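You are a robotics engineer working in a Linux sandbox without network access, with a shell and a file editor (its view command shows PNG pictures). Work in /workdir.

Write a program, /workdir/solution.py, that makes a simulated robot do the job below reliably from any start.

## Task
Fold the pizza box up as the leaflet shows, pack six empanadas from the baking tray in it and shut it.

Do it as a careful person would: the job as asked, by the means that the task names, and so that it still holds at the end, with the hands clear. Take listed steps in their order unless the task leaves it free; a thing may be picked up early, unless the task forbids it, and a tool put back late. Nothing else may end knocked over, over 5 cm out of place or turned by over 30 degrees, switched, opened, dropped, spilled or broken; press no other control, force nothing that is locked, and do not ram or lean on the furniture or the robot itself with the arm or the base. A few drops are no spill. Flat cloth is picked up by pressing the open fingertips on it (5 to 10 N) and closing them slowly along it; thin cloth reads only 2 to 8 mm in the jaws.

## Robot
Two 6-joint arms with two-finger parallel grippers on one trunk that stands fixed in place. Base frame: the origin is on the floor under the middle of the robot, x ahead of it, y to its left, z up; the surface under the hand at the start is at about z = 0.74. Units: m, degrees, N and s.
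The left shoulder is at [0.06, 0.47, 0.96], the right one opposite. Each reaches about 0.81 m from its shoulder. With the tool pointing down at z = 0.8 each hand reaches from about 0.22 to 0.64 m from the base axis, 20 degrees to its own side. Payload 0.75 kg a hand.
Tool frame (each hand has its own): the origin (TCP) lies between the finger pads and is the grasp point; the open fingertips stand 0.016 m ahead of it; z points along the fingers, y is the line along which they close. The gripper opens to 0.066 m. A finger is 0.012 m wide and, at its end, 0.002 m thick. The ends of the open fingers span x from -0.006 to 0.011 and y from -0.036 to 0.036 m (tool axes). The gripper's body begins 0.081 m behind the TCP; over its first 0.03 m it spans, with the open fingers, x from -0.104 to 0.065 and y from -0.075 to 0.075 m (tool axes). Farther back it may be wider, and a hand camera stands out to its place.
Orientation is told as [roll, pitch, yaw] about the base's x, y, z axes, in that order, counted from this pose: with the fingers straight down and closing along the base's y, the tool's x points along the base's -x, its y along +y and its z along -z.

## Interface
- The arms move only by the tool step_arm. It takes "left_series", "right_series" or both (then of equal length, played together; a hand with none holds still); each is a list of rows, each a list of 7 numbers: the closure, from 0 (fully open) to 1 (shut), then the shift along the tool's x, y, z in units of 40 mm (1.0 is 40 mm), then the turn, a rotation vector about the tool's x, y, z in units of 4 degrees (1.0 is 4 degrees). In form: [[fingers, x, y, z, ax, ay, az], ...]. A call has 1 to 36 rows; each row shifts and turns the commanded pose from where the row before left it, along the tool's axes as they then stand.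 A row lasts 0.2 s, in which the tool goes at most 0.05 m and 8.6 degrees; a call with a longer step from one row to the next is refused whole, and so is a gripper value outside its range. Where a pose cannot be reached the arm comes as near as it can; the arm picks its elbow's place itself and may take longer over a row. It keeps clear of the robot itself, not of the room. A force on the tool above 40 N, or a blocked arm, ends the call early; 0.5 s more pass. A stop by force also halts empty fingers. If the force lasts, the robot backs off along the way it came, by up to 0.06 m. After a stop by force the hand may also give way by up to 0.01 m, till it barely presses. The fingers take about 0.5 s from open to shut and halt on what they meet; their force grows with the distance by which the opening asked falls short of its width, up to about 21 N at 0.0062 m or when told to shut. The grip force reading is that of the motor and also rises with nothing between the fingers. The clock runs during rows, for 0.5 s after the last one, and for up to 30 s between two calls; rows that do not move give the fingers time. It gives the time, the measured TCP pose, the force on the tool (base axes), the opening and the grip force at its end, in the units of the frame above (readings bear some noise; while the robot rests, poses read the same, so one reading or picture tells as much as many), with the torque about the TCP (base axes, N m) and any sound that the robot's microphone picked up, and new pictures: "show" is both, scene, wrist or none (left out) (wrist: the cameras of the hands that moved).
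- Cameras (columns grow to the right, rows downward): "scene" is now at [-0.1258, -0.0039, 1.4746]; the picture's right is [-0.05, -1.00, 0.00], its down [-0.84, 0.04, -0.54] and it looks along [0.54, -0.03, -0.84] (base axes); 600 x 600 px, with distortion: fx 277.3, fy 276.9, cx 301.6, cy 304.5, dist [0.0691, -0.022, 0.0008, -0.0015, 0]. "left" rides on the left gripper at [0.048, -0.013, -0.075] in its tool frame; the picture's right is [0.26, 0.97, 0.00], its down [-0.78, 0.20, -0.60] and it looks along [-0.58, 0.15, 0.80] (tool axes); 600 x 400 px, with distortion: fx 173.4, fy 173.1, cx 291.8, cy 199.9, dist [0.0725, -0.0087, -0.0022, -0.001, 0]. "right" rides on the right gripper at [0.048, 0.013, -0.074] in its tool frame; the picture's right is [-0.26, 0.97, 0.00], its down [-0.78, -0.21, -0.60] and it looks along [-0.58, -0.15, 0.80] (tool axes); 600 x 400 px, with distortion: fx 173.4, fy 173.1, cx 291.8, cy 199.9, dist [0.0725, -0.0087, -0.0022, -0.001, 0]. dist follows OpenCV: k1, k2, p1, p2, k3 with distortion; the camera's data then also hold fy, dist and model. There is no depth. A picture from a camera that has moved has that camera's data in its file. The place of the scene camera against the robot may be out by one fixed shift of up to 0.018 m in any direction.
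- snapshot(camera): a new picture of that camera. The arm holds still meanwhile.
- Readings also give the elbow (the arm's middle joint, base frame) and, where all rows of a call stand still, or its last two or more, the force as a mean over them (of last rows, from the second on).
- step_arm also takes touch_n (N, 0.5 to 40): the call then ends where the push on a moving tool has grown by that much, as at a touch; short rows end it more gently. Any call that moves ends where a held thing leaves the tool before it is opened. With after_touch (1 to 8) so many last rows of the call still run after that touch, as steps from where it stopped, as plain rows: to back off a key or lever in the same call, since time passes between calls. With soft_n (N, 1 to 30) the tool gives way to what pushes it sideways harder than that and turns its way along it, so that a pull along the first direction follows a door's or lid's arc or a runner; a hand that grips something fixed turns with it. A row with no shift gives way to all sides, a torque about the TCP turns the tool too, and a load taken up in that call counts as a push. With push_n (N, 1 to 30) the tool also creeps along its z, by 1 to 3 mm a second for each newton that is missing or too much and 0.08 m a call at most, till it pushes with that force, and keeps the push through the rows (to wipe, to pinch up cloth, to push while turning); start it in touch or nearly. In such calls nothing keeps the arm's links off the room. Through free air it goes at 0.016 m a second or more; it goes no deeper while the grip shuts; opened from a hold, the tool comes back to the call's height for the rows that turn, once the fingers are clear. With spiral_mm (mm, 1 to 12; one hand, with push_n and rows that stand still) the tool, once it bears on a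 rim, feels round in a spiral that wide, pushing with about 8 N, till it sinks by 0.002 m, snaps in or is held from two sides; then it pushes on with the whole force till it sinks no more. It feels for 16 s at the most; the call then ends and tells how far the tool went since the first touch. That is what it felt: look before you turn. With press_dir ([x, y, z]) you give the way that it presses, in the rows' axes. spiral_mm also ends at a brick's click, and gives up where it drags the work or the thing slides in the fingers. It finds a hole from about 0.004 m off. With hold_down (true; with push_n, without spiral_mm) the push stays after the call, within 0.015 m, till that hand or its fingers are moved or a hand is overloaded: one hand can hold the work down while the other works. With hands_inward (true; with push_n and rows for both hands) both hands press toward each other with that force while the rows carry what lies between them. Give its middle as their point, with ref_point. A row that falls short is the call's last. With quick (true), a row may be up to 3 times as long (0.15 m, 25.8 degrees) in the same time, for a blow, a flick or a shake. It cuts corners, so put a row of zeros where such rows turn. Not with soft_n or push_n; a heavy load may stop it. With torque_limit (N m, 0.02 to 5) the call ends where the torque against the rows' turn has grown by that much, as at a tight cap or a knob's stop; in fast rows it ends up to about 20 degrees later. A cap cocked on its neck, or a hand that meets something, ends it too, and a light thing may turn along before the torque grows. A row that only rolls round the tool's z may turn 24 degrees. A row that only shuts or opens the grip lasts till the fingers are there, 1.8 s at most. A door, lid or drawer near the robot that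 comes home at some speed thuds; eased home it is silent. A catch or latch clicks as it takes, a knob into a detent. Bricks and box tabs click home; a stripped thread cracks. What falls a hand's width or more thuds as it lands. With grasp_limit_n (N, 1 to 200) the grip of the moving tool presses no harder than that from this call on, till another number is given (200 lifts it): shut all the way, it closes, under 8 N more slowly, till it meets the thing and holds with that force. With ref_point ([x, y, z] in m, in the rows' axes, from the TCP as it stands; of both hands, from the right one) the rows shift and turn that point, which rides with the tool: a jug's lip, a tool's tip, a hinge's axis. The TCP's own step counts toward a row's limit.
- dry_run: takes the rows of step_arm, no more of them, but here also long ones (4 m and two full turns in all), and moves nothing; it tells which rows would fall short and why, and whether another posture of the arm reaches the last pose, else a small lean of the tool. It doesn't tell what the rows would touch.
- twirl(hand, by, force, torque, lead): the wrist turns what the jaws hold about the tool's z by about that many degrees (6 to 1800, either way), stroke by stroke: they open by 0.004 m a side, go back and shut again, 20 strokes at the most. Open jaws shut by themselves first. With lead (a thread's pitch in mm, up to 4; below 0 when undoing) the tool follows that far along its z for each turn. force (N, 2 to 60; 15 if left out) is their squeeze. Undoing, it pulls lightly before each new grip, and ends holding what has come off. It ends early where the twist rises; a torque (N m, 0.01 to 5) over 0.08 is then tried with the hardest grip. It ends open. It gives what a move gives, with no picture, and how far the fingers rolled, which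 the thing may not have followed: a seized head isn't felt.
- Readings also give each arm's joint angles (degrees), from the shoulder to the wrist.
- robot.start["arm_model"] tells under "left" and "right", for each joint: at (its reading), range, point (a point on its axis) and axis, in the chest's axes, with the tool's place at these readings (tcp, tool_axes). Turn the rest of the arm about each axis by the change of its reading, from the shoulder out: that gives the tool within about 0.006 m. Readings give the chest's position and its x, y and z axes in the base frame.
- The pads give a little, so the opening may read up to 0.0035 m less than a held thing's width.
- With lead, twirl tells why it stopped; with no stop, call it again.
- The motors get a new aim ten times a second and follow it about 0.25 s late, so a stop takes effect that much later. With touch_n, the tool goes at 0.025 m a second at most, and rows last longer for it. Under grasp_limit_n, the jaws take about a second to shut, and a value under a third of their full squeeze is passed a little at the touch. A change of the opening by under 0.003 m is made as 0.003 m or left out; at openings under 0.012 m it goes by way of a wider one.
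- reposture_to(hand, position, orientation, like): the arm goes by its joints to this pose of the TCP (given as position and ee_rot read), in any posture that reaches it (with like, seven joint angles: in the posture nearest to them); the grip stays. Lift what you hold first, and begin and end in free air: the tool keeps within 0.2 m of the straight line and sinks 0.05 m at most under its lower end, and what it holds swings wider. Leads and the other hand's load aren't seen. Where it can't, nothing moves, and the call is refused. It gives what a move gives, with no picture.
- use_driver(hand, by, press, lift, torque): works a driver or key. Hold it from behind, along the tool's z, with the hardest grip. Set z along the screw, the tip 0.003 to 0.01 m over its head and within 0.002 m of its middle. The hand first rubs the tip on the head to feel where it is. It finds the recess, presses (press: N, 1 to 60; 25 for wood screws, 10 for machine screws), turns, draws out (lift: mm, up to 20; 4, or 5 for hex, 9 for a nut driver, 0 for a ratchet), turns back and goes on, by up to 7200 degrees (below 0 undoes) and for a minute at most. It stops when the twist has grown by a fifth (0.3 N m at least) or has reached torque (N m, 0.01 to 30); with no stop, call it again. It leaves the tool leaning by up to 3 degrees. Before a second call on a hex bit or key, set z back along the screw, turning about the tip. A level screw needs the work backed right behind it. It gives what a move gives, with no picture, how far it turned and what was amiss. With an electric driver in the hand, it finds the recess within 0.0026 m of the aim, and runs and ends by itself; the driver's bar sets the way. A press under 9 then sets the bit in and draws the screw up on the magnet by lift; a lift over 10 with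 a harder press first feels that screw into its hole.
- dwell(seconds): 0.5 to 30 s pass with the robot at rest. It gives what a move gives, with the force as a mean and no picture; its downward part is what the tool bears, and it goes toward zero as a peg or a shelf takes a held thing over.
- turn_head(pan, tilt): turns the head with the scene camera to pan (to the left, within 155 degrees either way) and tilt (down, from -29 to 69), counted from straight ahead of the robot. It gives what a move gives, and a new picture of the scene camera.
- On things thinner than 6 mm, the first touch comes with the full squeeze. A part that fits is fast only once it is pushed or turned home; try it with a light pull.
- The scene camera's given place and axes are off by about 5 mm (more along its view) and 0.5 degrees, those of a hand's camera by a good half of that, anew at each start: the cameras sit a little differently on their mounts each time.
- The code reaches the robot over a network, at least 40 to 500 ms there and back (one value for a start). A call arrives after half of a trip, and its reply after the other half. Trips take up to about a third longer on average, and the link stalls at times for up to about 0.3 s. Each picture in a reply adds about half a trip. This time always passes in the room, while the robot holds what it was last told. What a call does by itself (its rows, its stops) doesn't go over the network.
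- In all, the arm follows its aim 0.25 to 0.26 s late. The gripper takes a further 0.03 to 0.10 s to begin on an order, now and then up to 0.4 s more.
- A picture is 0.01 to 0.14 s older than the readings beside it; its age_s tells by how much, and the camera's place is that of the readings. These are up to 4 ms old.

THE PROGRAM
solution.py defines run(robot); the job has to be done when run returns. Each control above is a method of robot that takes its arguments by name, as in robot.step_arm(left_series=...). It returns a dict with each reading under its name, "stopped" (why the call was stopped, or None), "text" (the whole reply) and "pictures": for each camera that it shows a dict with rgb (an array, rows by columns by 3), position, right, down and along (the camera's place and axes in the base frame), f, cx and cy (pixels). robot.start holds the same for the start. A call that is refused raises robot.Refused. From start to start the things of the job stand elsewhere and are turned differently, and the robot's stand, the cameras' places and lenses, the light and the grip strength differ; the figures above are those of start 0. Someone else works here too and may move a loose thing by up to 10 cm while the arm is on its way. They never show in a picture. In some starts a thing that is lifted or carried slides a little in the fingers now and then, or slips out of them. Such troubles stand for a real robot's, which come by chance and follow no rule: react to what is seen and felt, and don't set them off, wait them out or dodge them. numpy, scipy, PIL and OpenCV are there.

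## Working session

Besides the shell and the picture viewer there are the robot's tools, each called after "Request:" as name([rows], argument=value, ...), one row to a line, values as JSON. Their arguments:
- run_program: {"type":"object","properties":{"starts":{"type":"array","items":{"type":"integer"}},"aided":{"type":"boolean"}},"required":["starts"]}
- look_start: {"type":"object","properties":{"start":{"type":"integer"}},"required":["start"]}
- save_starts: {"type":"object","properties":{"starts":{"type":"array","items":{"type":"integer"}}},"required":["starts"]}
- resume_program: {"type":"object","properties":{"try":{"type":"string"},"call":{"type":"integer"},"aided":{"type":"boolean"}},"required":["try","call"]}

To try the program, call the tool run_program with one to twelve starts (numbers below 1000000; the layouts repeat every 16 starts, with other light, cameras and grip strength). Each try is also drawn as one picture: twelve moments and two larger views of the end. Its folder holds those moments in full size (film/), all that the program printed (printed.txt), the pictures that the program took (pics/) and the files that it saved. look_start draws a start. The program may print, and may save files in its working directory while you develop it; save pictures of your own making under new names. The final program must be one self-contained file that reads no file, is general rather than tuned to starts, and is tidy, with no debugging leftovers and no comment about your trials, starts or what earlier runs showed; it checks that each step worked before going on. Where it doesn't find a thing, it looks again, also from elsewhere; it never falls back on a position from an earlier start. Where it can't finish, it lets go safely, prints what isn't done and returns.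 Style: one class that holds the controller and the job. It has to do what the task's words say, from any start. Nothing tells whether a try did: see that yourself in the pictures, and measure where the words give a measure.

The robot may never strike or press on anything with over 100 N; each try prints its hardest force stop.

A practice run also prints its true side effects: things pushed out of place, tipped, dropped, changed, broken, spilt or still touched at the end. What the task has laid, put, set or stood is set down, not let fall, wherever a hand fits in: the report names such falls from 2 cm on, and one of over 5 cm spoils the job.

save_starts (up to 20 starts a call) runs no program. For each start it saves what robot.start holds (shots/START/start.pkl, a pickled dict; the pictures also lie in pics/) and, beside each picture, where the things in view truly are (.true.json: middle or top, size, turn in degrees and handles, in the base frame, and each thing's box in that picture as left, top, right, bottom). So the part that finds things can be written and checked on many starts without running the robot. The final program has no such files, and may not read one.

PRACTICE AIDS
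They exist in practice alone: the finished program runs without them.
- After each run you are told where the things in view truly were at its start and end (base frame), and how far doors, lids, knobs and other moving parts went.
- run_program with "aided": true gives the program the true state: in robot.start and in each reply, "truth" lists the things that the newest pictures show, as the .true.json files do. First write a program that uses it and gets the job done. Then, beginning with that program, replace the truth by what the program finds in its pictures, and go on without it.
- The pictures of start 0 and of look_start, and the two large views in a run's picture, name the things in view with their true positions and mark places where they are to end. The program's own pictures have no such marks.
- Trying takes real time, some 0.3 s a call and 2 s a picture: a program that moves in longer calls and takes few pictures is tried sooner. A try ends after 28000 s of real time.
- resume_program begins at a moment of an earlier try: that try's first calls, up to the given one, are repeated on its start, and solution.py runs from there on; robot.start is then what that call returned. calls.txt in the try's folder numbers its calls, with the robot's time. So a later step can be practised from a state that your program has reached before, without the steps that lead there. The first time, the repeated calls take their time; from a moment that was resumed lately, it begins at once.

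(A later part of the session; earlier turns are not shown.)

```bash
cd /workdir && cat src/a_head.py src/b_see.py
```

```text
import re
import cv2
import numpy as np
from scipy.spatial.transform import Rotation as Rot

X, Y, Z = np.eye(3)
DOWN = np.diag([-1.0, 1.0, -1.0])
SIDE = {'left': -1, 'right': 1}
UPPER = np.array([0.06, 0.0, 0.3])
FORE, HAND = 0.3, 0.1996
FLANGE = np.array([[0, 0, 1], [0, 1, 0], [-1, 0, 0.0]])
GIVE = np.radians([0.5, 0.27, 0.22, 0.5, 0.42, 2.0])
PLAY = np.radians([0.24, 0.2, 0.34, 0.16, 0.15, 0.2])
LOWEST, HIGHEST = np.radians([[-170, -100, -74, -170, 12, -170], [170, 66, 84, 170, 122, 170]])
WIDE = 0.066
TABLE = 0.74
CARD = 0.003


def unit(v):
    v = np.array(v, float)
    return v / np.linalg.norm(v)


def rot(axis, deg):
    return Rot.from_rotvec(unit(axis) * np.radians(deg)).as_matrix()


def spin(k, a):
    c, s = np.cos(a), np.sin(a)
    M = np.eye(3)
    i, j = (k + 1) % 3, (k + 2) % 3
    M[i, i] = M[j, j] = c
    M[j, i], M[i, j] = s, -s
    return M


def shoulder(h):
    return np.array([0.06, -0.47 * SIDE[h], 0.96])


def frames(h, q):
    S = shoulder(h)
    A = spin(2, q[0])
    B = A @ spin(1, q[1])
    C = B @ spin(1, q[2])
    D = C @ spin(0, q[3])
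    F = D @ spin(1, q[4])
    E = S + B @ UPPER
    W = E + C[:, 0] * FORE
    axes = np.array([A[:, 2], A[:, 1], B[:, 1], C[:, 0], D[:, 1], F[:, 0]])
    return W + F[:, 0] * HAND, F @ spin(0, q[5]) @ FLANGE, np.array([S, S, E, W, W, W]), axes


def fk(h, q):
    return frames(h, q)[:2]


def ik(h, p, R):
    d = p - R[:, 2] * HAND - shoulder(h)
    r, far, a = np.hypot(d[0], d[1]), np.linalg.norm(d), np.linalg.norm(UPPER)
    if far > a + FORE - 1e-4:
        return None
    rise = np.arctan2(d[2], r) + np.arccos((a * a + far * far - FORE ** 2) / (2 * a * far))
    q0, q1 = np.arctan2(d[1], d[0]), np.arctan2(UPPER[2], UPPER[0]) - rise
    q2 = -np.arctan2(d[2] - a * np.sin(rise), r - a * np.cos(rise)) - q1
    M = (spin(2, q0) @ spin(1, q1 + q2)).T @ R @ FLANGE.T
    return np.array([q0, q1, q2, np.arctan2(M[1, 0], -M[2, 0]), np.arccos(np.clip(M[0, 0], -1, 1)),
                     np.arctan2(M[0, 1], M[0, 2])])


def reachable(h, pose):
    q = ik(h, *pose)
    return q is not None and bool(((LOWEST < q) & (q < HIGHEST)).all())


def nearest(h, pose):
    """That pose, drawn toward the middle of the arm's reach as far as it needs to be."""
    middle = np.array([0.38, -0.25 * SIDE[h], pose[0][2]])
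    poses = ((pose[0] + (middle - pose[0]) * f, pose[1]) for f in np.arange(0, 1, 0.025))
    return next((p for p in poses if reachable(h, p) and p[0][0] > 0.22), pose)


def yielding(h, q, load=None):
    """How far the joints give way under the arm's weight and a load (force, tool point)."""
    P, R, pts, axes = frames(h, q)
    lever = lambda at, force: (np.cross(at - pts, force) * axes).sum(1)
    w, p = lever(pts[3], -Z), lever(P, -Z)
    give = np.radians([0, 2.1 * w[1] + 0.5 * p[1], 0.5 * w[2] + 0.6 * p[2], 2 * p[3], 0.1 + 1.5 * p[4], 0])
    return give if load is None else give + GIVE * lever(P + R @ load[1], load[0])


def between(a, b, step, turn, n=1):
    rv = Rot.from_matrix(a[1].T @ b[1]).as_rotvec()
    n = int(np.ceil(max(n, np.linalg.norm(b[0] - a[0]) / step, np.degrees(np.linalg.norm(rv)) / turn) - 1e-6))
    return [(a[0] + (b[0] - a[0]) * t, a[1] @ Rot.from_rotvec(rv * t).as_matrix()) for t in np.arange(1, n + 1) / n]


def tip(side=0, width=0.0):
    """The end of one finger's pad (side 1 or -1) or the point between them, in the tool frame."""
    return np.array([0.0025, side * width / 2, 0.016])


def at(point, R, t=tip()):
    """The pose that puts the tool point t at this place."""
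    return np.array(point, float) - R @ t, R


def tool(z, y):
    z = unit(z)
    y = unit(y - z * (y @ z))
    return np.c_[np.cross(y, z), y, z]


def leaning(h, p, least=0):
    """The hand's natural posture at a place: fingers down, leaning outward as far as the reach needs."""
    v = (p - shoulder(h)) * [1, 1, 0]
    a = max(np.radians(least), np.arcsin(np.clip((np.linalg.norm(v) - 0.535) / 0.2156, 0, 0.75)))
    return tool(unit(v) * np.sin(a) - Z * np.cos(a), np.cross(Z, v))


def rim(length, d, angle, lean):
    """A raised panel's edge from a fingertip that stands d inside its crease: across the jaws, and up the finger."""
    a, b = np.radians([angle, lean])
    u, v = d + length * np.cos(a) + CARD / 2 * np.sin(a), length * np.sin(a) - CARD / 2 * (1 + np.cos(a))
    return u * np.cos(b) + v * np.sin(b), v * np.cos(b) - u * np.sin(b)


def span(length, d, angle, lean):
    """The opening at which the other finger then holds the panel at that angle."""
    if angle <= lean + 90:
        return rim(length, d, angle, lean)[0]
    a, b = np.radians([angle, lean])
    return (d * np.sin(a) + CARD / 2 * (1 + np.cos(a))) / np.sin(a - b)


# ---- the blank: each panel's parent and outline (mm, anticlockwise, its first edge the crease)
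def blank():
    panels = {'base': (None, [(-106.5, -112), (106.5, -112), (106.5, 111.3), (-106.5, 111.3)]),
              'front': ('base', [(-107.5, 111.3), (107.5, 111.3), (107.5, 160), (-107.5, 160)]),
              'top': ('front', [(-106, 160), (106, 160), (106, 167), (-106, 167)]),
              'inner': ('top', [(-103, 167), (103, 167), (102, 214.8), (-102, 214.8)]),
              'back': ('base', [(106.5, -112), (-106.5, -112), (-106.5, -162.5), (106.5, -162.5)]),
              'lid': ('back', [(101, -162.5), (-101, -162.5), (-101, -372), (101, -372)]),
              'flap': ('lid', [(97, -372), (-97, -372), (-86, -414), (86, -414)])}
    paired = {'side': ('base', [(106.5, 108), (106.5, -109), (156, -109), (156, 108)]),
              'front ear': ('side', [(109.3, 108), (154, 108), (154, 147), (143.2, 168), (109.3, 168)]),
              'back ear': ('side', [(154, -109), (109.8, -109), (109.8, -164.8), (143, -164.8), (154, -146)]),
              'wing': ('lid', [(101, -169), (101, -367), (143, -351), (143, -213), (135, -194), (122, -177.5),
                               (112, -171)])}
    for name, (parent, outline) in paired.items():
        for s in (1, -1):
            order = outline if s > 0 else outline[1::-1] + outline[:1:-1]
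            panels[name, s] = ((parent, s) if parent in paired else parent), [(s * x, y) for x, y in order]
    return {k: (parent, np.c_[np.array(o) / 1000, np.zeros(len(o))]) for k, (parent, o) in panels.items()}


PANELS = blank()
NAMES = list(PANELS)
PARENT = np.array([NAMES.index(p) if p else 0 for p, _ in PANELS.values()])
CREASE = np.array([o[0] for _, o in PANELS.values()])
AXIS = np.array([unit(o[1] - o[0]) for _, o in PANELS.values()])
CROSS = np.cross(np.eye(3)[None], AXIS[:, None])


def outlines():
    """Points along the panels' edges, and each panel's edges as lines with the inside below zero."""
    points, lines = [], np.zeros((len(NAMES), 7, 3))
    for i, (_, outline) in enumerate(PANELS.values()):
        for j, (a, b) in enumerate(zip(outline, np.roll(outline, -1, 0))):
            along, length = unit(b - a), np.linalg.norm(b - a)
            out = np.cross(along, Z)
            lines[i, j] = out[0], out[1], -out @ a
            shared = any(PARENT[k] == i and AXIS[k] @ along < -0.999 and abs((CREASE[k] - a) @ out) < 0.001
                         for k in range(1, len(NAMES)))
            if not shared and length > 0.01:
                points += [np.r_[i, j == 0, a + along * d, along, out] for d in np.arange(0.004, length - 0.003, 0.006)]
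    points = np.array(points)
    points[(points[:, 3] > 0.2147) & (abs(abs(points[:, 2]) - 0.059) < 0.017), 3] += 0.0031
    return points[:, 0].astype(int), points[:, 1] > 0, points[:, 2:5], points[:, 5:8], points[:, 8:], lines


OWNER, FOLD, SPOT, ALONG, OUT, LINES = outlines()

# The estimate: the box (x, y, yaw, height), its creases, the joints' offsets, and for each camera
# its lasting error and that of one picture.
ANGLE = {name: 3 + i for i, name in enumerate(NAMES) if i}
OFFSET = {'left': slice(18, 24), 'right': slice(24, 30)}
MOUNT = {'left': slice(30, 36), 'right': slice(36, 42), 'scene': slice(42, 48)}
JITTER = {'left': slice(48, 54), 'right': slice(54, 60), 'scene': slice(60, 66)}
# Views of the flat blank: the hand's place on it, its lean outward and aside, and its yaw.
VIEWS = {'right': [(-0.02, -0.14, 0.24, -20, 10, -20), (-0.1, -0.22, 0.24, -10, -20, 80), (0.02, -0.32, 0.1, 0, 40, 80),
                   (-0.04, -0.18, 0.1, 20, 40, 70), (0.06, -0.16, 0.1, -20, -40, 70), (-0.1, 0.02, 0.1, -20, -10, -20),
                   (0.04, -0.02, 0.1, 40, -40, -30), (-0.08, -0.14, 0.18, 40, -20, -90), (0.1, -0.2, 0.18, 30, 40, -90),
                   (-0.04, -0.32, 0.14, -20, 40, -30)],
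         'left': [(0.02, 0.2, 0.24, 10, -20, -70), (-0.02, 0, 0.24, 40, -20, 80), (-0.1, 0.02, 0.14, 20, 40, 80),
                  (0, 0.12, 0.08, 20, -40, 90), (-0.08, 0.22, 0.08, -10, -30, 50), (-0.08, 0.22, 0.14, 40, -30, 30),
                  (-0.1, 0.12, 0.14, 10, 40, -20), (0.04, 0.18, 0.1, 10, -30, -90), (-0.04, 0.2, 0.1, -20, -30, -50),
                  (0.04, 0.24, 0.08, 40, -40, -40)]}
AREA, CELL = np.array([[0.05, 0.85], [-0.75, 0.65]]), 0.002


def placed(x):
    """Each panel's turn and shift from the flat blank to the base frame."""
    a = x[3:18, None, None]
    turns = np.eye(3) + np.sin(a) * CROSS + (1 - np.cos(a)) * CROSS @ CROSS
    R, t = [spin(2, x[2])], [np.array([x[0], x[1], TABLE + CARD / 2 + x[3]])]
    for H, c, k in zip(turns[1:], CREASE[1:], PARENT[1:]):
        t.append(t[k] + R[k] @ (c - H @ c))
        R.append(R[k] @ H)
    return np.array(R), np.array(t)


def prepare(name, picture, pose=None):
    """A picture with its camera's data (against the tool, if on a hand) and the layers in which edges are sought."""
    rgb = picture['rgb'].astype(np.float32)
    p, R = np.array(picture['position']), np.array([picture[k] for k in ('right', 'down', 'along')]).T
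    if pose:
        p, R = pose[1].T @ (p - pose[0]), pose[1].T @ R
    grey = cv2.GaussianBlur(rgb.mean(2), (0, 0), 0.7)
    r, g, b = np.log(cv2.GaussianBlur(rgb, (0, 0), 1.0) + 4).transpose(2, 0, 1)
    hidden = cv2.dilate((r - b < np.interp(grey, [30, 60, 90, 150, 170], [0.9, 0.45, 0.22, 0.1, -1])).astype(np.uint8), np.ones((3, 3)))
    hidden = cv2.morphologyEx(hidden, cv2.MORPH_OPEN, np.ones((7, 7)))
    return dict(picture, name=name, p=p, R=R, q=ik(name, *pose) if pose else None, warm=r - b,
                layers=np.dstack([np.log(grey + 8), g - (r + b) / 2, 1 - hidden]).astype(np.float32))


def camera(view, x):
    error = x[MOUNT[view['name']]] + x[JITTER[view['name']]]
    p, R = view['p'] + error[:3], cv2.Rodrigues(error[3:])[0] @ view['R']
    if view['q'] is None:
        return p, R
    P, T = fk(view['name'], view['q'] + x[OFFSET[view['name']]])
    return P + T @ p, T @ R


def project(view, x, points):
    p, R = camera(view, x)
    c = (points - p) @ R
    u, v = c[:, :2].T / np.maximum(c[:, 2], 1e-3)
    k1, k2, p1, p2 = view['dist'][:4]
    r = np.minimum(u * u + v * v, 5)
    g = 1 + k1 * r + k2 * r * r
    return np.c_[view['f'] * (u * g + 2 * p1 * u * v + p2 * (r + 2 * u * u)) + view['cx'],
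                 view['fy'] * (v * g + p1 * (r + 2 * v * v) + 2 * p2 * u * v) + view['cy']]


def trace(view, x, reach=4):
    """The edges that a view should show, and how much like an edge the picture is across each (half pixels)."""
    R, t = placed(x)
    eye, own = camera(view, x)[0], R[OWNER]
    sight = eye - np.einsum('nij,nj->ni', own, SPOT) - t[OWNER]
    local = np.einsum('nji,nj->ni', own, sight)
    face, other = local[:, 2], np.einsum('ni,ni->n', R[PARENT[OWNER], :, 2], sight)
    bent = x[3 + OWNER]
    inside = (face > 0) & (other > 0)
    across = np.where(inside, np.tan(np.minimum(bent, 2) / 2), -np.sin(bent / 2)) * FOLD
    up = np.where(FOLD, np.where(inside, 1, -np.cos(bent / 2)), -np.sign(face * (local * OUT).sum(1)))
    spots = SPOT + CARD / 2 * (up[:, None] * Z - across[:, None] * OUT)
    points = np.einsum('nij,nj->ni', own, spots) + t[OWNER]
    start, way = np.einsum('kji,kj->ki', R, eye - t), np.einsum('kji,nj->nki', R, points - eye)
    depth = -start[:, 2] / np.where(way[..., 2] == 0, 1e-9, way[..., 2])
    hit = start + way * depth[..., None] + Z
    hit = (np.einsum('nki,kei->nke', hit, LINES) <= 0).all(2) & (depth > 0) & (OWNER[:, None] != np.arange(len(R)))
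    alone = ~(hit & (depth > 1)).any(1) & ~(FOLD & (face * other > 0))
    spots[:, 2] = np.where(FOLD | alone | (own[:, 2, 2] > 0.99), spots[:, 2], np.sign(face) * CARD / 2)
    points = np.einsum('nij,nj->ni', own, spots) + t[OWNER]
    uv = project(view, x, points)
    along = project(view, x, points + np.einsum('nij,nj->ni', own, ALONG) * 1e-4) - uv
    length = np.linalg.norm(along, axis=1, keepdims=True) + 1e-12
    along /= length
    normal = along[:, ::-1] * [1, -1] * -np.sign(face)[:, None]
    keep = (~(hit & (depth < 1)).any(1) & (~FOLD | (bent > 0.5)) & (length[:, 0] > 0.008)
            & (abs(uv * 2 / view['rgb'].shape[1::-1] - 1) < 1 + reach / 300).all(1))
    if keep.sum() == 0:
        return None
    uv, along, normal, alone = uv[keep], along[keep], normal[keep], alone[keep, None]
    grid = uv[:, None] + normal[:, None] * np.arange(-reach - 2, reach + 2.1, 0.5)[:, None]
    grey, hue, clear = (sum(cv2.remap(view['layers'], (grid + k * along[:, None]).astype(np.float32), None,
                                      cv2.INTER_LINEAR) for k in (-1.5, 0, 1.5)) / 3).transpose(2, 0, 1)
    step, tint = abs(grey[:, 2:-6] - grey[:, 6:-2]), hue[:, :-8] - hue[:, 8:]
    clear = np.minimum(clear[:, :-8], clear[:, 8:]) > 0.99
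    strength = np.where(alone, np.maximum(0.6 * step / 0.15 + 0.6 * tint / 0.06, 0), step / 0.15)
    faint = (FOLD & inside)[keep]
    strength[faint] = np.hypot(strength[faint], 0.4)
    return dict(view=view, owner=OWNER[keep], spots=spots[keep], uv=uv, normal=normal, clear=clear,
                strength=strength * clear, weight=np.minimum(length[keep, 0] * 15, 1) * np.where(faint, 0.6, 1))


def shifted(edges, x):
    """How far (pixels) the traced edges lie across themselves under another estimate."""
    R, t = placed(x)
    points = np.einsum('nij,nj->ni', R[edges['owner']], edges['spots']) + t[edges['owner']]
    return ((project(edges['view'], x, points) - edges['uv']) * edges['normal']).sum(1)


def linear(views, x, root, reach):
    """Edge strengths of all views, with the edges' shift for each of the directions in root."""
    traced = [e for e in (trace(v, x, reach) for v in views) if e]
    J = np.array([np.concatenate([shifted(e, x + d * 1e-4) for e in traced]) / 1e-4 for d in root.T]).T
    return J, *(np.concatenate([e[k] for e in traced]) for k in ('strength', 'clear', 'weight'))


def likeness(strength, clear, blur):
    table = np.where(clear, np.tanh(strength), 0.3).astype(np.float32)
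    return cv2.GaussianBlur(cv2.dilate(table, np.ones((1, 2 * int(blur) + 1))), (0, 1), 2 * blur)


def search(views, x, root, z, reach, wide):
    """The best guess near x + root z, by rounds of random draws."""
    J, strength, clear, weight = linear(views, x + root @ z, root, reach)
    _, size, ways = np.linalg.svd(J, full_matrices=False)
    ways = ways[size > 0.4 * np.sqrt(len(J))]
    if not len(ways):
        return z
    A, rng = (J @ ways.T).astype(np.float32), np.random.default_rng(0)
    mean, cov, rows = np.zeros(len(ways)), np.eye(len(ways)) * wide ** 2, np.arange(len(J))
    for blur in np.geomspace(max(reach / 8, 1), 0.6, 6):
        table = likeness(strength, clear, blur)
        draws = rng.multivariate_normal(mean, cov, 1200)
        draws[0] = mean
        k = np.clip((draws.astype(np.float32) @ A.T + reach) * 2 + 0.5, 0, 4 * reach).astype(int)
        score = table[rows, k] @ weight - 1.0 * ((z + draws @ ways) ** 2).sum(1)
        best = draws[np.argsort(-score)[:30]]
        mean, cov = best[:5].mean(0), np.atleast_2d(np.cov(best.T)) + 0.05 * cov
    return z + mean @ ways


def refine(views, x, root, z):
    """Least squares onto the nearest edges; gives the step, its covariance and the share of edges found."""
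    for reach, scale in ((4, 1.5), (3, 0.8), (2, 0.5)):
        J, strength, clear, weight = linear(views, x + root @ z, root, reach)
        k = np.arange(-reach, reach + 0.1, 0.5)
        j = np.argmax((strength * np.exp(-0.5 * (k / reach) ** 2))[:, 1:-1], 1) + 1
        a, b, c = (strength[np.arange(len(j)), j + d] for d in (-1, 0, 1))
        gap = k[j] + 0.25 * np.clip((a - c) / np.minimum(a - 2 * b + c, -1e-6), -2, 2)
        found = (b > 0.45) & (b >= np.maximum(a, c)) & (np.minimum(a, c) > 0)
        step = np.zeros(len(z))
        for _ in range(4):
            w = weight * found * np.tanh(b) / (scale ** 2 + (gap - J @ step) ** 2) / 4
            info = J.T @ (J * w[:, None]) + np.eye(len(z))
            step = np.linalg.solve(info, J.T @ (w * gap) - z)
        z = z + step
    seen = weight * clear[:, 2 * reach]
    return z, np.linalg.inv(info), seen @ (found & (abs(gap - J @ step) < 1.2)) / (seen.sum() + 10)


def agreement(views, x):
    traced = [e for e in (trace(v, x, 1) for v in views) if e]
    return sum((e['weight'] * e['clear'][:, 2]) @ (np.tanh(e['strength'].max(1)) - 0.5) for e in traced)


def match(views, x, cov, guesses=()):
    """Fits the estimate to the pictures, trying each guess at some creases' angles (degrees by name).

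    Gives it with its covariance and the share of the edges that were found."""
    x, cov = x.copy(), cov.copy()
    for view in views:
        cov[JITTER[view['name']], JITTER[view['name']]] = np.diag([0.0007] * 3 + [0.003] * 3) ** 2
    for name in {name for guess in guesses for name in guess}:
        cov[ANGLE[name], ANGLE[name]] = 0.07 ** 2
    size, ways = np.linalg.eigh(cov)
    root = ways[:, size > 1e-12] * np.sqrt(size[size > 1e-12])
    if not any(trace(view, x) for view in views):
        return x, cov, 0
    z, tried = search(views, x, root, search(views, x, root, np.zeros(root.shape[1]), 36, 1), 12, 0.3), []
    for guess in guesses:
        k, y = [ANGLE[name] for name in guess], x.copy()
        y[k] = np.radians(list(guess.values())) - root[k] @ z
        w = refine(views, y, root, search(views, y, root, z, 12, 0.6))[0]
        tried.append((agreement(views, y + root @ w) - 6 * abs(y[k] + root[k] @ w - x[k]).mean(), y, w))
    if tried:
        _, x, z = max(tried, key=lambda t: t[0])
    z, known, share = refine(views, x, root, z)
    x, cov = x + root @ z, root @ known @ root.T
    x[48:], cov[48:], cov[:, 48:] = 0, 0, 0
    return x, cov, share


def from_above(view, x, image, z, cell):
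    """The picture as laid on a level plane; rows run along the base's x, columns along its y."""
    u, v = np.meshgrid(np.arange(*AREA[0], cell), np.arange(*AREA[1], cell), indexing='ij')
    uv = project(view, x, np.c_[u.ravel(), v.ravel(), np.full(u.size, z)])
    return cv2.remap(image, uv.reshape(*u.shape, 2).astype(np.float32), None, cv2.INTER_LINEAR)


def locate(view, x, yaws, cell=0.005):
    """Where on the table the box's shape, as now folded, best covers what looks like card."""
    grey, hue, clear, warm = from_above(view, x, np.dstack([view['layers'], view['warm']]), TABLE, cell).transpose(2, 0, 1)
    brown = (clear > 0.9) & (warm > 0.2)
    card = np.clip((grey - np.median(grey[brown])) / 0.4, -0.5, 0.5) + np.clip((hue - np.median(hue[brown])) / 0.08, -1, 1)
    card, eye, found = np.where(brown, card, 0).astype(np.float32), camera(view, x)[0], []
    for yaw in yaws:
        shape = np.zeros((201, 201), np.float32)
        for (_, outline), R, t in zip(PANELS.values(), *placed(np.r_[x[:2], yaw, x[3:]])):
            corners = outline @ R.T + t - eye
            corners = (eye + corners * (TABLE - eye[2]) / corners[:, 2:])[:, :2] - x[:2]
            cv2.fillConvexPoly(shape, np.round(corners[:, ::-1] / cell + 100).astype(np.int32), 1)
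        score = cv2.filter2D(card, -1, shape - cv2.GaussianBlur(shape, (0, 0), 5), borderType=cv2.BORDER_CONSTANT)
        found.append((score.max(), *(AREA[:, 0] + np.array(np.unravel_index(score.argmax(), score.shape)) * cell), yaw))
    return np.r_[max(found)[1:], x[3:]]


def crust(view, x):
    """The map of the table, in cells of CELL, of what has the colour of baked dough."""
    layers = np.dstack([view['warm'], view['rgb'][..., 0]]).astype(np.float32)
    warm, red = from_above(view, x, layers, TABLE + 0.015, CELL).transpose(2, 0, 1)
    wood = (warm > 0.2) & (red > 70)
    if wood.any():
        wood = (warm > np.median(warm[wood]) + 0.22) & (red > 0.72 * np.median(red[wood]))
    return cv2.morphologyEx(wood.astype(np.uint8), cv2.MORPH_OPEN, np.ones((4, 4)))


def pastries(mask, neck=3):
    """The single empanadas on that map: each one's middle and the direction of its length."""
    found = []
    for outline in cv2.findContours(mask, cv2.RETR_EXTERNAL, cv2.CHAIN_APPROX_NONE)[0]:
        points = outline[:, 0, ::-1] * CELL + AREA[:, 0]
        m = cv2.moments(cv2.convexHull(outline))
        way = spin(2, 0.5 * np.arctan2(2 * m['mu11'], m['mu02'] - m['mu20']))[:2, :2]
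        low, high = (points @ way).min(0), (points @ way).max(0)
        if (abs(high - low - [0.06, 0.034]) < [0.022, 0.017]).all() and m['m00'] * CELL ** 2 > 0.0006:
            found.append((np.r_[way @ (low + high) / 2, TABLE], np.r_[way[:, 0], 0]))
        elif neck < 9 and 0.0018 < cv2.contourArea(outline) * CELL ** 2 < 0.013:
            blob = cv2.drawContours(np.zeros_like(mask), [outline], 0, 1, -1)
            cores = cv2.distanceTransform(blob, cv2.DIST_L2, 5) > neck
            owner = cv2.distanceTransformWithLabels((~cores).astype(np.uint8), cv2.DIST_L2, 5)[1]
            for k in np.unique(owner):
                found += pastries(blob * (owner == k), neck + 1)
    return found
```

```bash
cd /workdir && cat src/c_core.py src/d_look.py
```

```text
class GiveUp(Exception):
    pass


class Job:
    def __init__(self, robot):
        self.robot, self.now = robot, robot.start
        self.x = np.r_[0.42, -0.1, np.zeros(64)]
        self.jaws = {h: self.now[h + '_opening'] for h in SIDE}
        self.cmd = {h: self.read(h) for h in SIDE}
        self.aim, self.way, self.bias, self.load = {}, {}, {}, {}
        self.pinched = self.taken = self.why = None
        self.adrift = set(SIDE)
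        self.clicks = 0
        self.slots = [(x, y, lean) for y, lean in ((-0.045, 20), (0.035, 8)) for x in (0.056, 0, -0.054)]
        for h in SIDE:
            self.resync(h)

    # ---- arms
    def read(self, h):
        return (np.array(self.now[h + '_position']),
                Rot.from_euler('xyz', self.now[h + '_ee_rot'], degrees=True).as_matrix() @ DOWN)

    def joints(self, h):
        a, s = np.radians(self.now[h + '_joint angles']), SIDE[h]
        q = ik(h, *self.read(h))
        if q is None:
            q = np.array([s * a[0], a[1], a[3] - np.pi / 2, s * a[4], a[5], s * a[6]])
        return q + self.x[OFFSET[h]]

    def pose(self, h):
        return fk(h, self.joints(h))

    def point(self, h, t):
        p, R = self.pose(h)
        return p + R @ t

    def width(self, h):
        return self.now[h + '_opening']

    def force(self, h):
        return np.array(self.now[h + '_wrist_force'])

    def resync(self, h):
        q = self.joints(h)
        give, asked = yielding(h, q), ik(h, *self.cmd[h])
        self.aim[h], self.bias[h], self.load[h] = fk(h, q), np.zeros(6), (np.zeros(3), tip())
        self.way[h] = np.zeros(6) if asked is None else np.clip(
            (asked + self.x[OFFSET[h]] + give - q) / (PLAY + 0.4 * abs(give)), -1, 1)

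    def reposture(self, h, p, R):
        q, s = ik(h, np.array(p, float), R) - self.x[OFFSET[h]], SIDE[h]
        p, R = fk(h, q)
        like = np.degrees([s * q[0], q[1], 0, q[2] + np.pi / 2, s * q[3], q[4], s * q[5]])
        self.now = self.robot.reposture_to(hand=h, position=p.tolist(), like=like.tolist(),
                                           orientation=Rot.from_matrix(R @ DOWN).as_euler('xyz', degrees=True).tolist())
        self.cmd[h] = p, R
        self.adrift.discard(h)
        self.resync(h)

    def lay(self, h, poses, jaws=None, load=None, step=0.025, turn=6, rows=1):
        """Commanded poses and openings that bring the soft arm through the poses, bearing the load at the last."""
        path, last = [], self.aim[h]
        jaws = np.broadcast_to(self.jaws[h] if jaws is None else jaws, len(poses))
        ramp, width = np.ndim(jaws.base) > 0, self.jaws[h]
        for pose, w in zip(poses, jaws):
            part = between(last, pose, step, turn, rows)
            path += zip(part, np.linspace(width if ramp else w, w, len(part) + 1)[1:])
            last, width = pose, w
        load, old = load or (np.zeros(3), self.load[h][1]), self.load[h]
        plan, q0, cmd = [], ik(h, *self.aim[h]), self.cmd[h]
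        for i, (pose, w) in enumerate(path):
            q, f = ik(h, *pose), (i + 1) / len(path)
            if q is None:
                raise GiveUp('a place is out of reach')
            self.way[h], q0 = np.clip(self.way[h] + (q - q0) / np.radians(0.25), -1, 1), q
            give = yielding(h, q, (old[0] + (load[0] - old[0]) * f, old[1] + (load[1] - old[1]) * f))
            nxt = fk(h, q - self.x[OFFSET[h]] - give + (PLAY + 0.4 * abs(give)) * self.way[h] + self.bias[h])
            plan += [(c, w) for c in between(cmd, nxt, 0.048, 8.4)]
            cmd = nxt
        self.aim[h], self.load[h] = last, load
        return plan

    def play(self, plans, **options):
        n = max(map(len, plans.values()))
        for i in range(0, n, 36):
            series, past = {}, {}
            for h, plan in plans.items():
                (p, R), rows = self.cmd[h], []
                past[h] = [(self.cmd[h], self.jaws[h])] + (plan + [plan[-1]] * n)[i:min(n, i + 36)]
                for (p2, R2), w in past[h][1:]:
                    turn = np.degrees(Rot.from_matrix(R.T @ R2).as_rotvec())
                    rows.append(np.r_[np.clip(1 - w / WIDE, 0, 1), R.T @ (p2 - p) / 0.04, turn / 4].tolist())
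                    p, R = p2, R2
                series[h + '_series'], (self.cmd[h], self.jaws[h]) = rows, past[h][-1]
            self.now = self.robot.step_arm(**series, **options)
            self.clicks += sum(line.count('click') for line in self.now['text'].split('\n') if 'heard' in line)
            why = self.now['stopped']
            if why:
                row = re.search(r'row (\d+)', why)
                for h in plans:
                    self.jaws[h] = past[h][min(int(row[1]), len(past[h]) - 1) if row else 1][1]
                self.halted(plans)
                self.why = why
                return False
        return True

    def halted(self, moved):
        """A stop sets both arms' commands to about where they are: a hand that only pressed has to press again."""
        pressing = {h: (self.aim[h], self.load[h]) for h in SIDE if h not in moved and self.load[h][0].any()}
        for h in SIDE:
            self.cmd[h] = self.read(h)
            self.adrift.add(h)
            self.resync(h)
        for h, (pose, load) in pressing.items():
            self.go(h, pose, load=load, rows=2)

    def go(self, h, *poses, jaws=None, load=None, step=0.025, turn=6, rows=1, **options):
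        return self.play({h: self.lay(h, poses, jaws, load, step, turn, rows)}, **options)

    def grip(self, h, width, **options):
        return self.play({h: [(self.cmd[h], width)]}, **options)

    def settle(self, h, within=0.001, tries=3):
        """Takes out what the joints' friction has left between the pose aimed at and the one read."""
        for _ in range(tries):
            if np.linalg.norm(self.aim[h][0] - self.pose(h)[0]) < within:
                return
            error = ik(h, *self.aim[h]) - self.joints(h)
            large = abs(error) > np.radians([0.08, 0.08, 0.1, 0.2, 0.2, 0.4])
            self.bias[h] += np.where(large, 0.8 * error, 0)
            self.way[h] = np.where(large, np.sign(error), self.way[h])
            self.go(h, self.aim[h], load=self.load[h])

    def travel(self, h, pose, jaws=None):
        """A move through free air, joint by joint."""
        if not reachable(h, pose):
            raise GiveUp('a place is out of reach')
        if h in self.adrift:
            self.reposture(h, *self.aim[h])
        a, b = ik(h, *self.aim[h]), ik(h, *pose)
        n = int(abs(b - a).max() / 0.11) + 1
        self.go(h, *[fk(h, a + (b - a) * (k + 1) / n) for k in range(n)], jaws=jaws, step=0.045, turn=8.2)

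    def rise(self, h, z=0.86):
        p, R = self.aim[h]
        if p[2] < z - 0.005:
            self.go(h, (p + Z * 0.004, R), nearest(h, (np.r_[p[:2], z], R)))

    def over(self, h, pose, z=0.86, jaws=None):
        """Goes to a pose by way of the height z, unless it is close by."""
        p, R = pose
        if np.linalg.norm((p - self.aim[h][0])[:2]) > 0.035 or np.trace(R.T @ self.aim[h][1]) < 2.5 or h in self.adrift:
            self.rise(h, z)
            self.travel(h, nearest(h, (np.r_[p[:2], max(z, p[2])], R)), jaws)
        self.go(h, pose, jaws=jaws)

    def park(self, h):
        self.rise(h, 0.88)
        self.travel(h, (np.array([0.33, -0.53 * SIDE[h], 1.0]), DOWN), WIDE)

    # ---- seeing
    def view(self, name):
        self.now = {**self.now, **self.robot.snapshot(camera=name)}
        return prepare(name, self.now['pictures'][name], self.read(name) if name in SIDE else None)

    def box(self):
        return np.r_[self.x[:2], TABLE + self.x[3]], spin(2, self.x[2])

    def spot(self, x, y, z):
        c, B = self.box()
        return c + B @ [x, y, z]

    def angle(self, name):
        return np.degrees(self.x[ANGLE[name]])

    def survey(self):
        """Finds the blank, then uses it as a target to learn the errors of the joints and cameras."""
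        for h in SIDE:
            self.park(h)
        spread = np.zeros(66)
        spread[3], spread[MOUNT['scene']] = 0.001, [0.012] * 3 + [0.01] * 3
        for h in SIDE:
            spread[OFFSET[h]], spread[MOUNT[h]] = np.radians([1.4, 0.8, 0.8, 2.5, 2.5, 2.5]), [0.003] * 3 + [0.004] * 3
        cov = self.anchor(np.diag(spread ** 2))
        for h in ('right', 'left'):
            good = 0
            for x, y, z, out, aside, yaw in VIEWS[h]:
                p = self.spot(x, y, z)
                R = tool(-Z, np.cross(Z, p - shoulder(h)))
                R = rot(-R[:, 0], aside) @ rot(R[:, 1], -out) @ rot(Z, yaw) @ R
                if not reachable(h, (p, R)):
                    continue
                self.travel(h, (p, R))
                guess, known, share = match([self.view(h)], self.x, cov)
                if share > 0.5:
                    self.x, cov, good = guess, known, good + 1
                else:
                    cov = self.anchor(cov)
            self.resync(h)
            self.park(h)
            if good < 5:
                raise GiveUp(f'the {h} hand camera does not show the blank well enough')
        scene, spread[:42] = self.view('scene'), 0
        for _ in range(2):
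            guess, _, share = match([scene], self.x, np.diag(spread ** 2))
            if share > 0.5 and np.linalg.norm((guess - self.x)[MOUNT['scene']][:3]) < 0.03:
                self.x = guess

    def anchor(self, cov):
        """Finds the blank afresh with the head, keeping what is known of the robot."""
        cov = cov.copy()
        cov[:3], cov[:, :3] = 0, 0
        cov[:3, :3] = np.diag([0.015, 0.015, 0.05]) ** 2
        for pan in (0, -25, 25, 0):
            self.robot.turn_head(pan=pan, tilt=55)
            scene = self.view('scene')
            guess, known, share = match([scene], locate(scene, self.x, np.radians(np.arange(-180, 180, 4))), cov)
            if share > 0.4:
                self.x = guess
                return known
        raise GiveUp('the blank is not in sight')

    def look(self, *hands, guesses=()):
        """Measures the box anew; guesses tell how the creases that have been worked on may now stand."""
        views = [self.view(name) for name in ('scene',) + hands]
        cov = np.diag(np.r_[0.012, 0.012, 0.04, 0, np.where(abs(self.x[4:18]) > 0.1, 0.03, 0), np.zeros(48)] ** 2)
        guess, _, share = match(views, self.x, cov, guesses)
        if share < 0.5:
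            start = locate(views[0], self.x, self.x[2] + np.radians(np.arange(-48, 49, 3)))
            guess, _, share = max((guess, _, share), match(views, start, cov, guesses), key=lambda m: m[2])
        if share > 0.33:
            self.x = guess
        return share > 0.33

    def expect(self, name, angle, low, high):
        """Notes where a crease should now stand, and gives guesses over the range in which it may."""
        self.x[ANGLE[name]] = np.radians(angle)
        return [{name: a} for a in np.linspace(low, high, int((high - low) / 9) + 2)]

    def hover(self, h, place, guesses=(), z=0.86, jaws=WIDE):
        """Brings a hand to a pose that goes with the box, looks from there, and follows if the box has gone."""
        for k in range(4):
            pose = place()
            self.over(h, nearest(h, pose), z, jaws)
            if not self.look(h, guesses=guesses):
                self.rise(h, 0.94)
                if not self.look(h, guesses=guesses):
                    self.park(h)
                    self.look(h, guesses=guesses)
            elif np.linalg.norm(place()[0] - pose[0]) < 0.04:
                return
        raise GiveUp('the box is not where it should be')
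```

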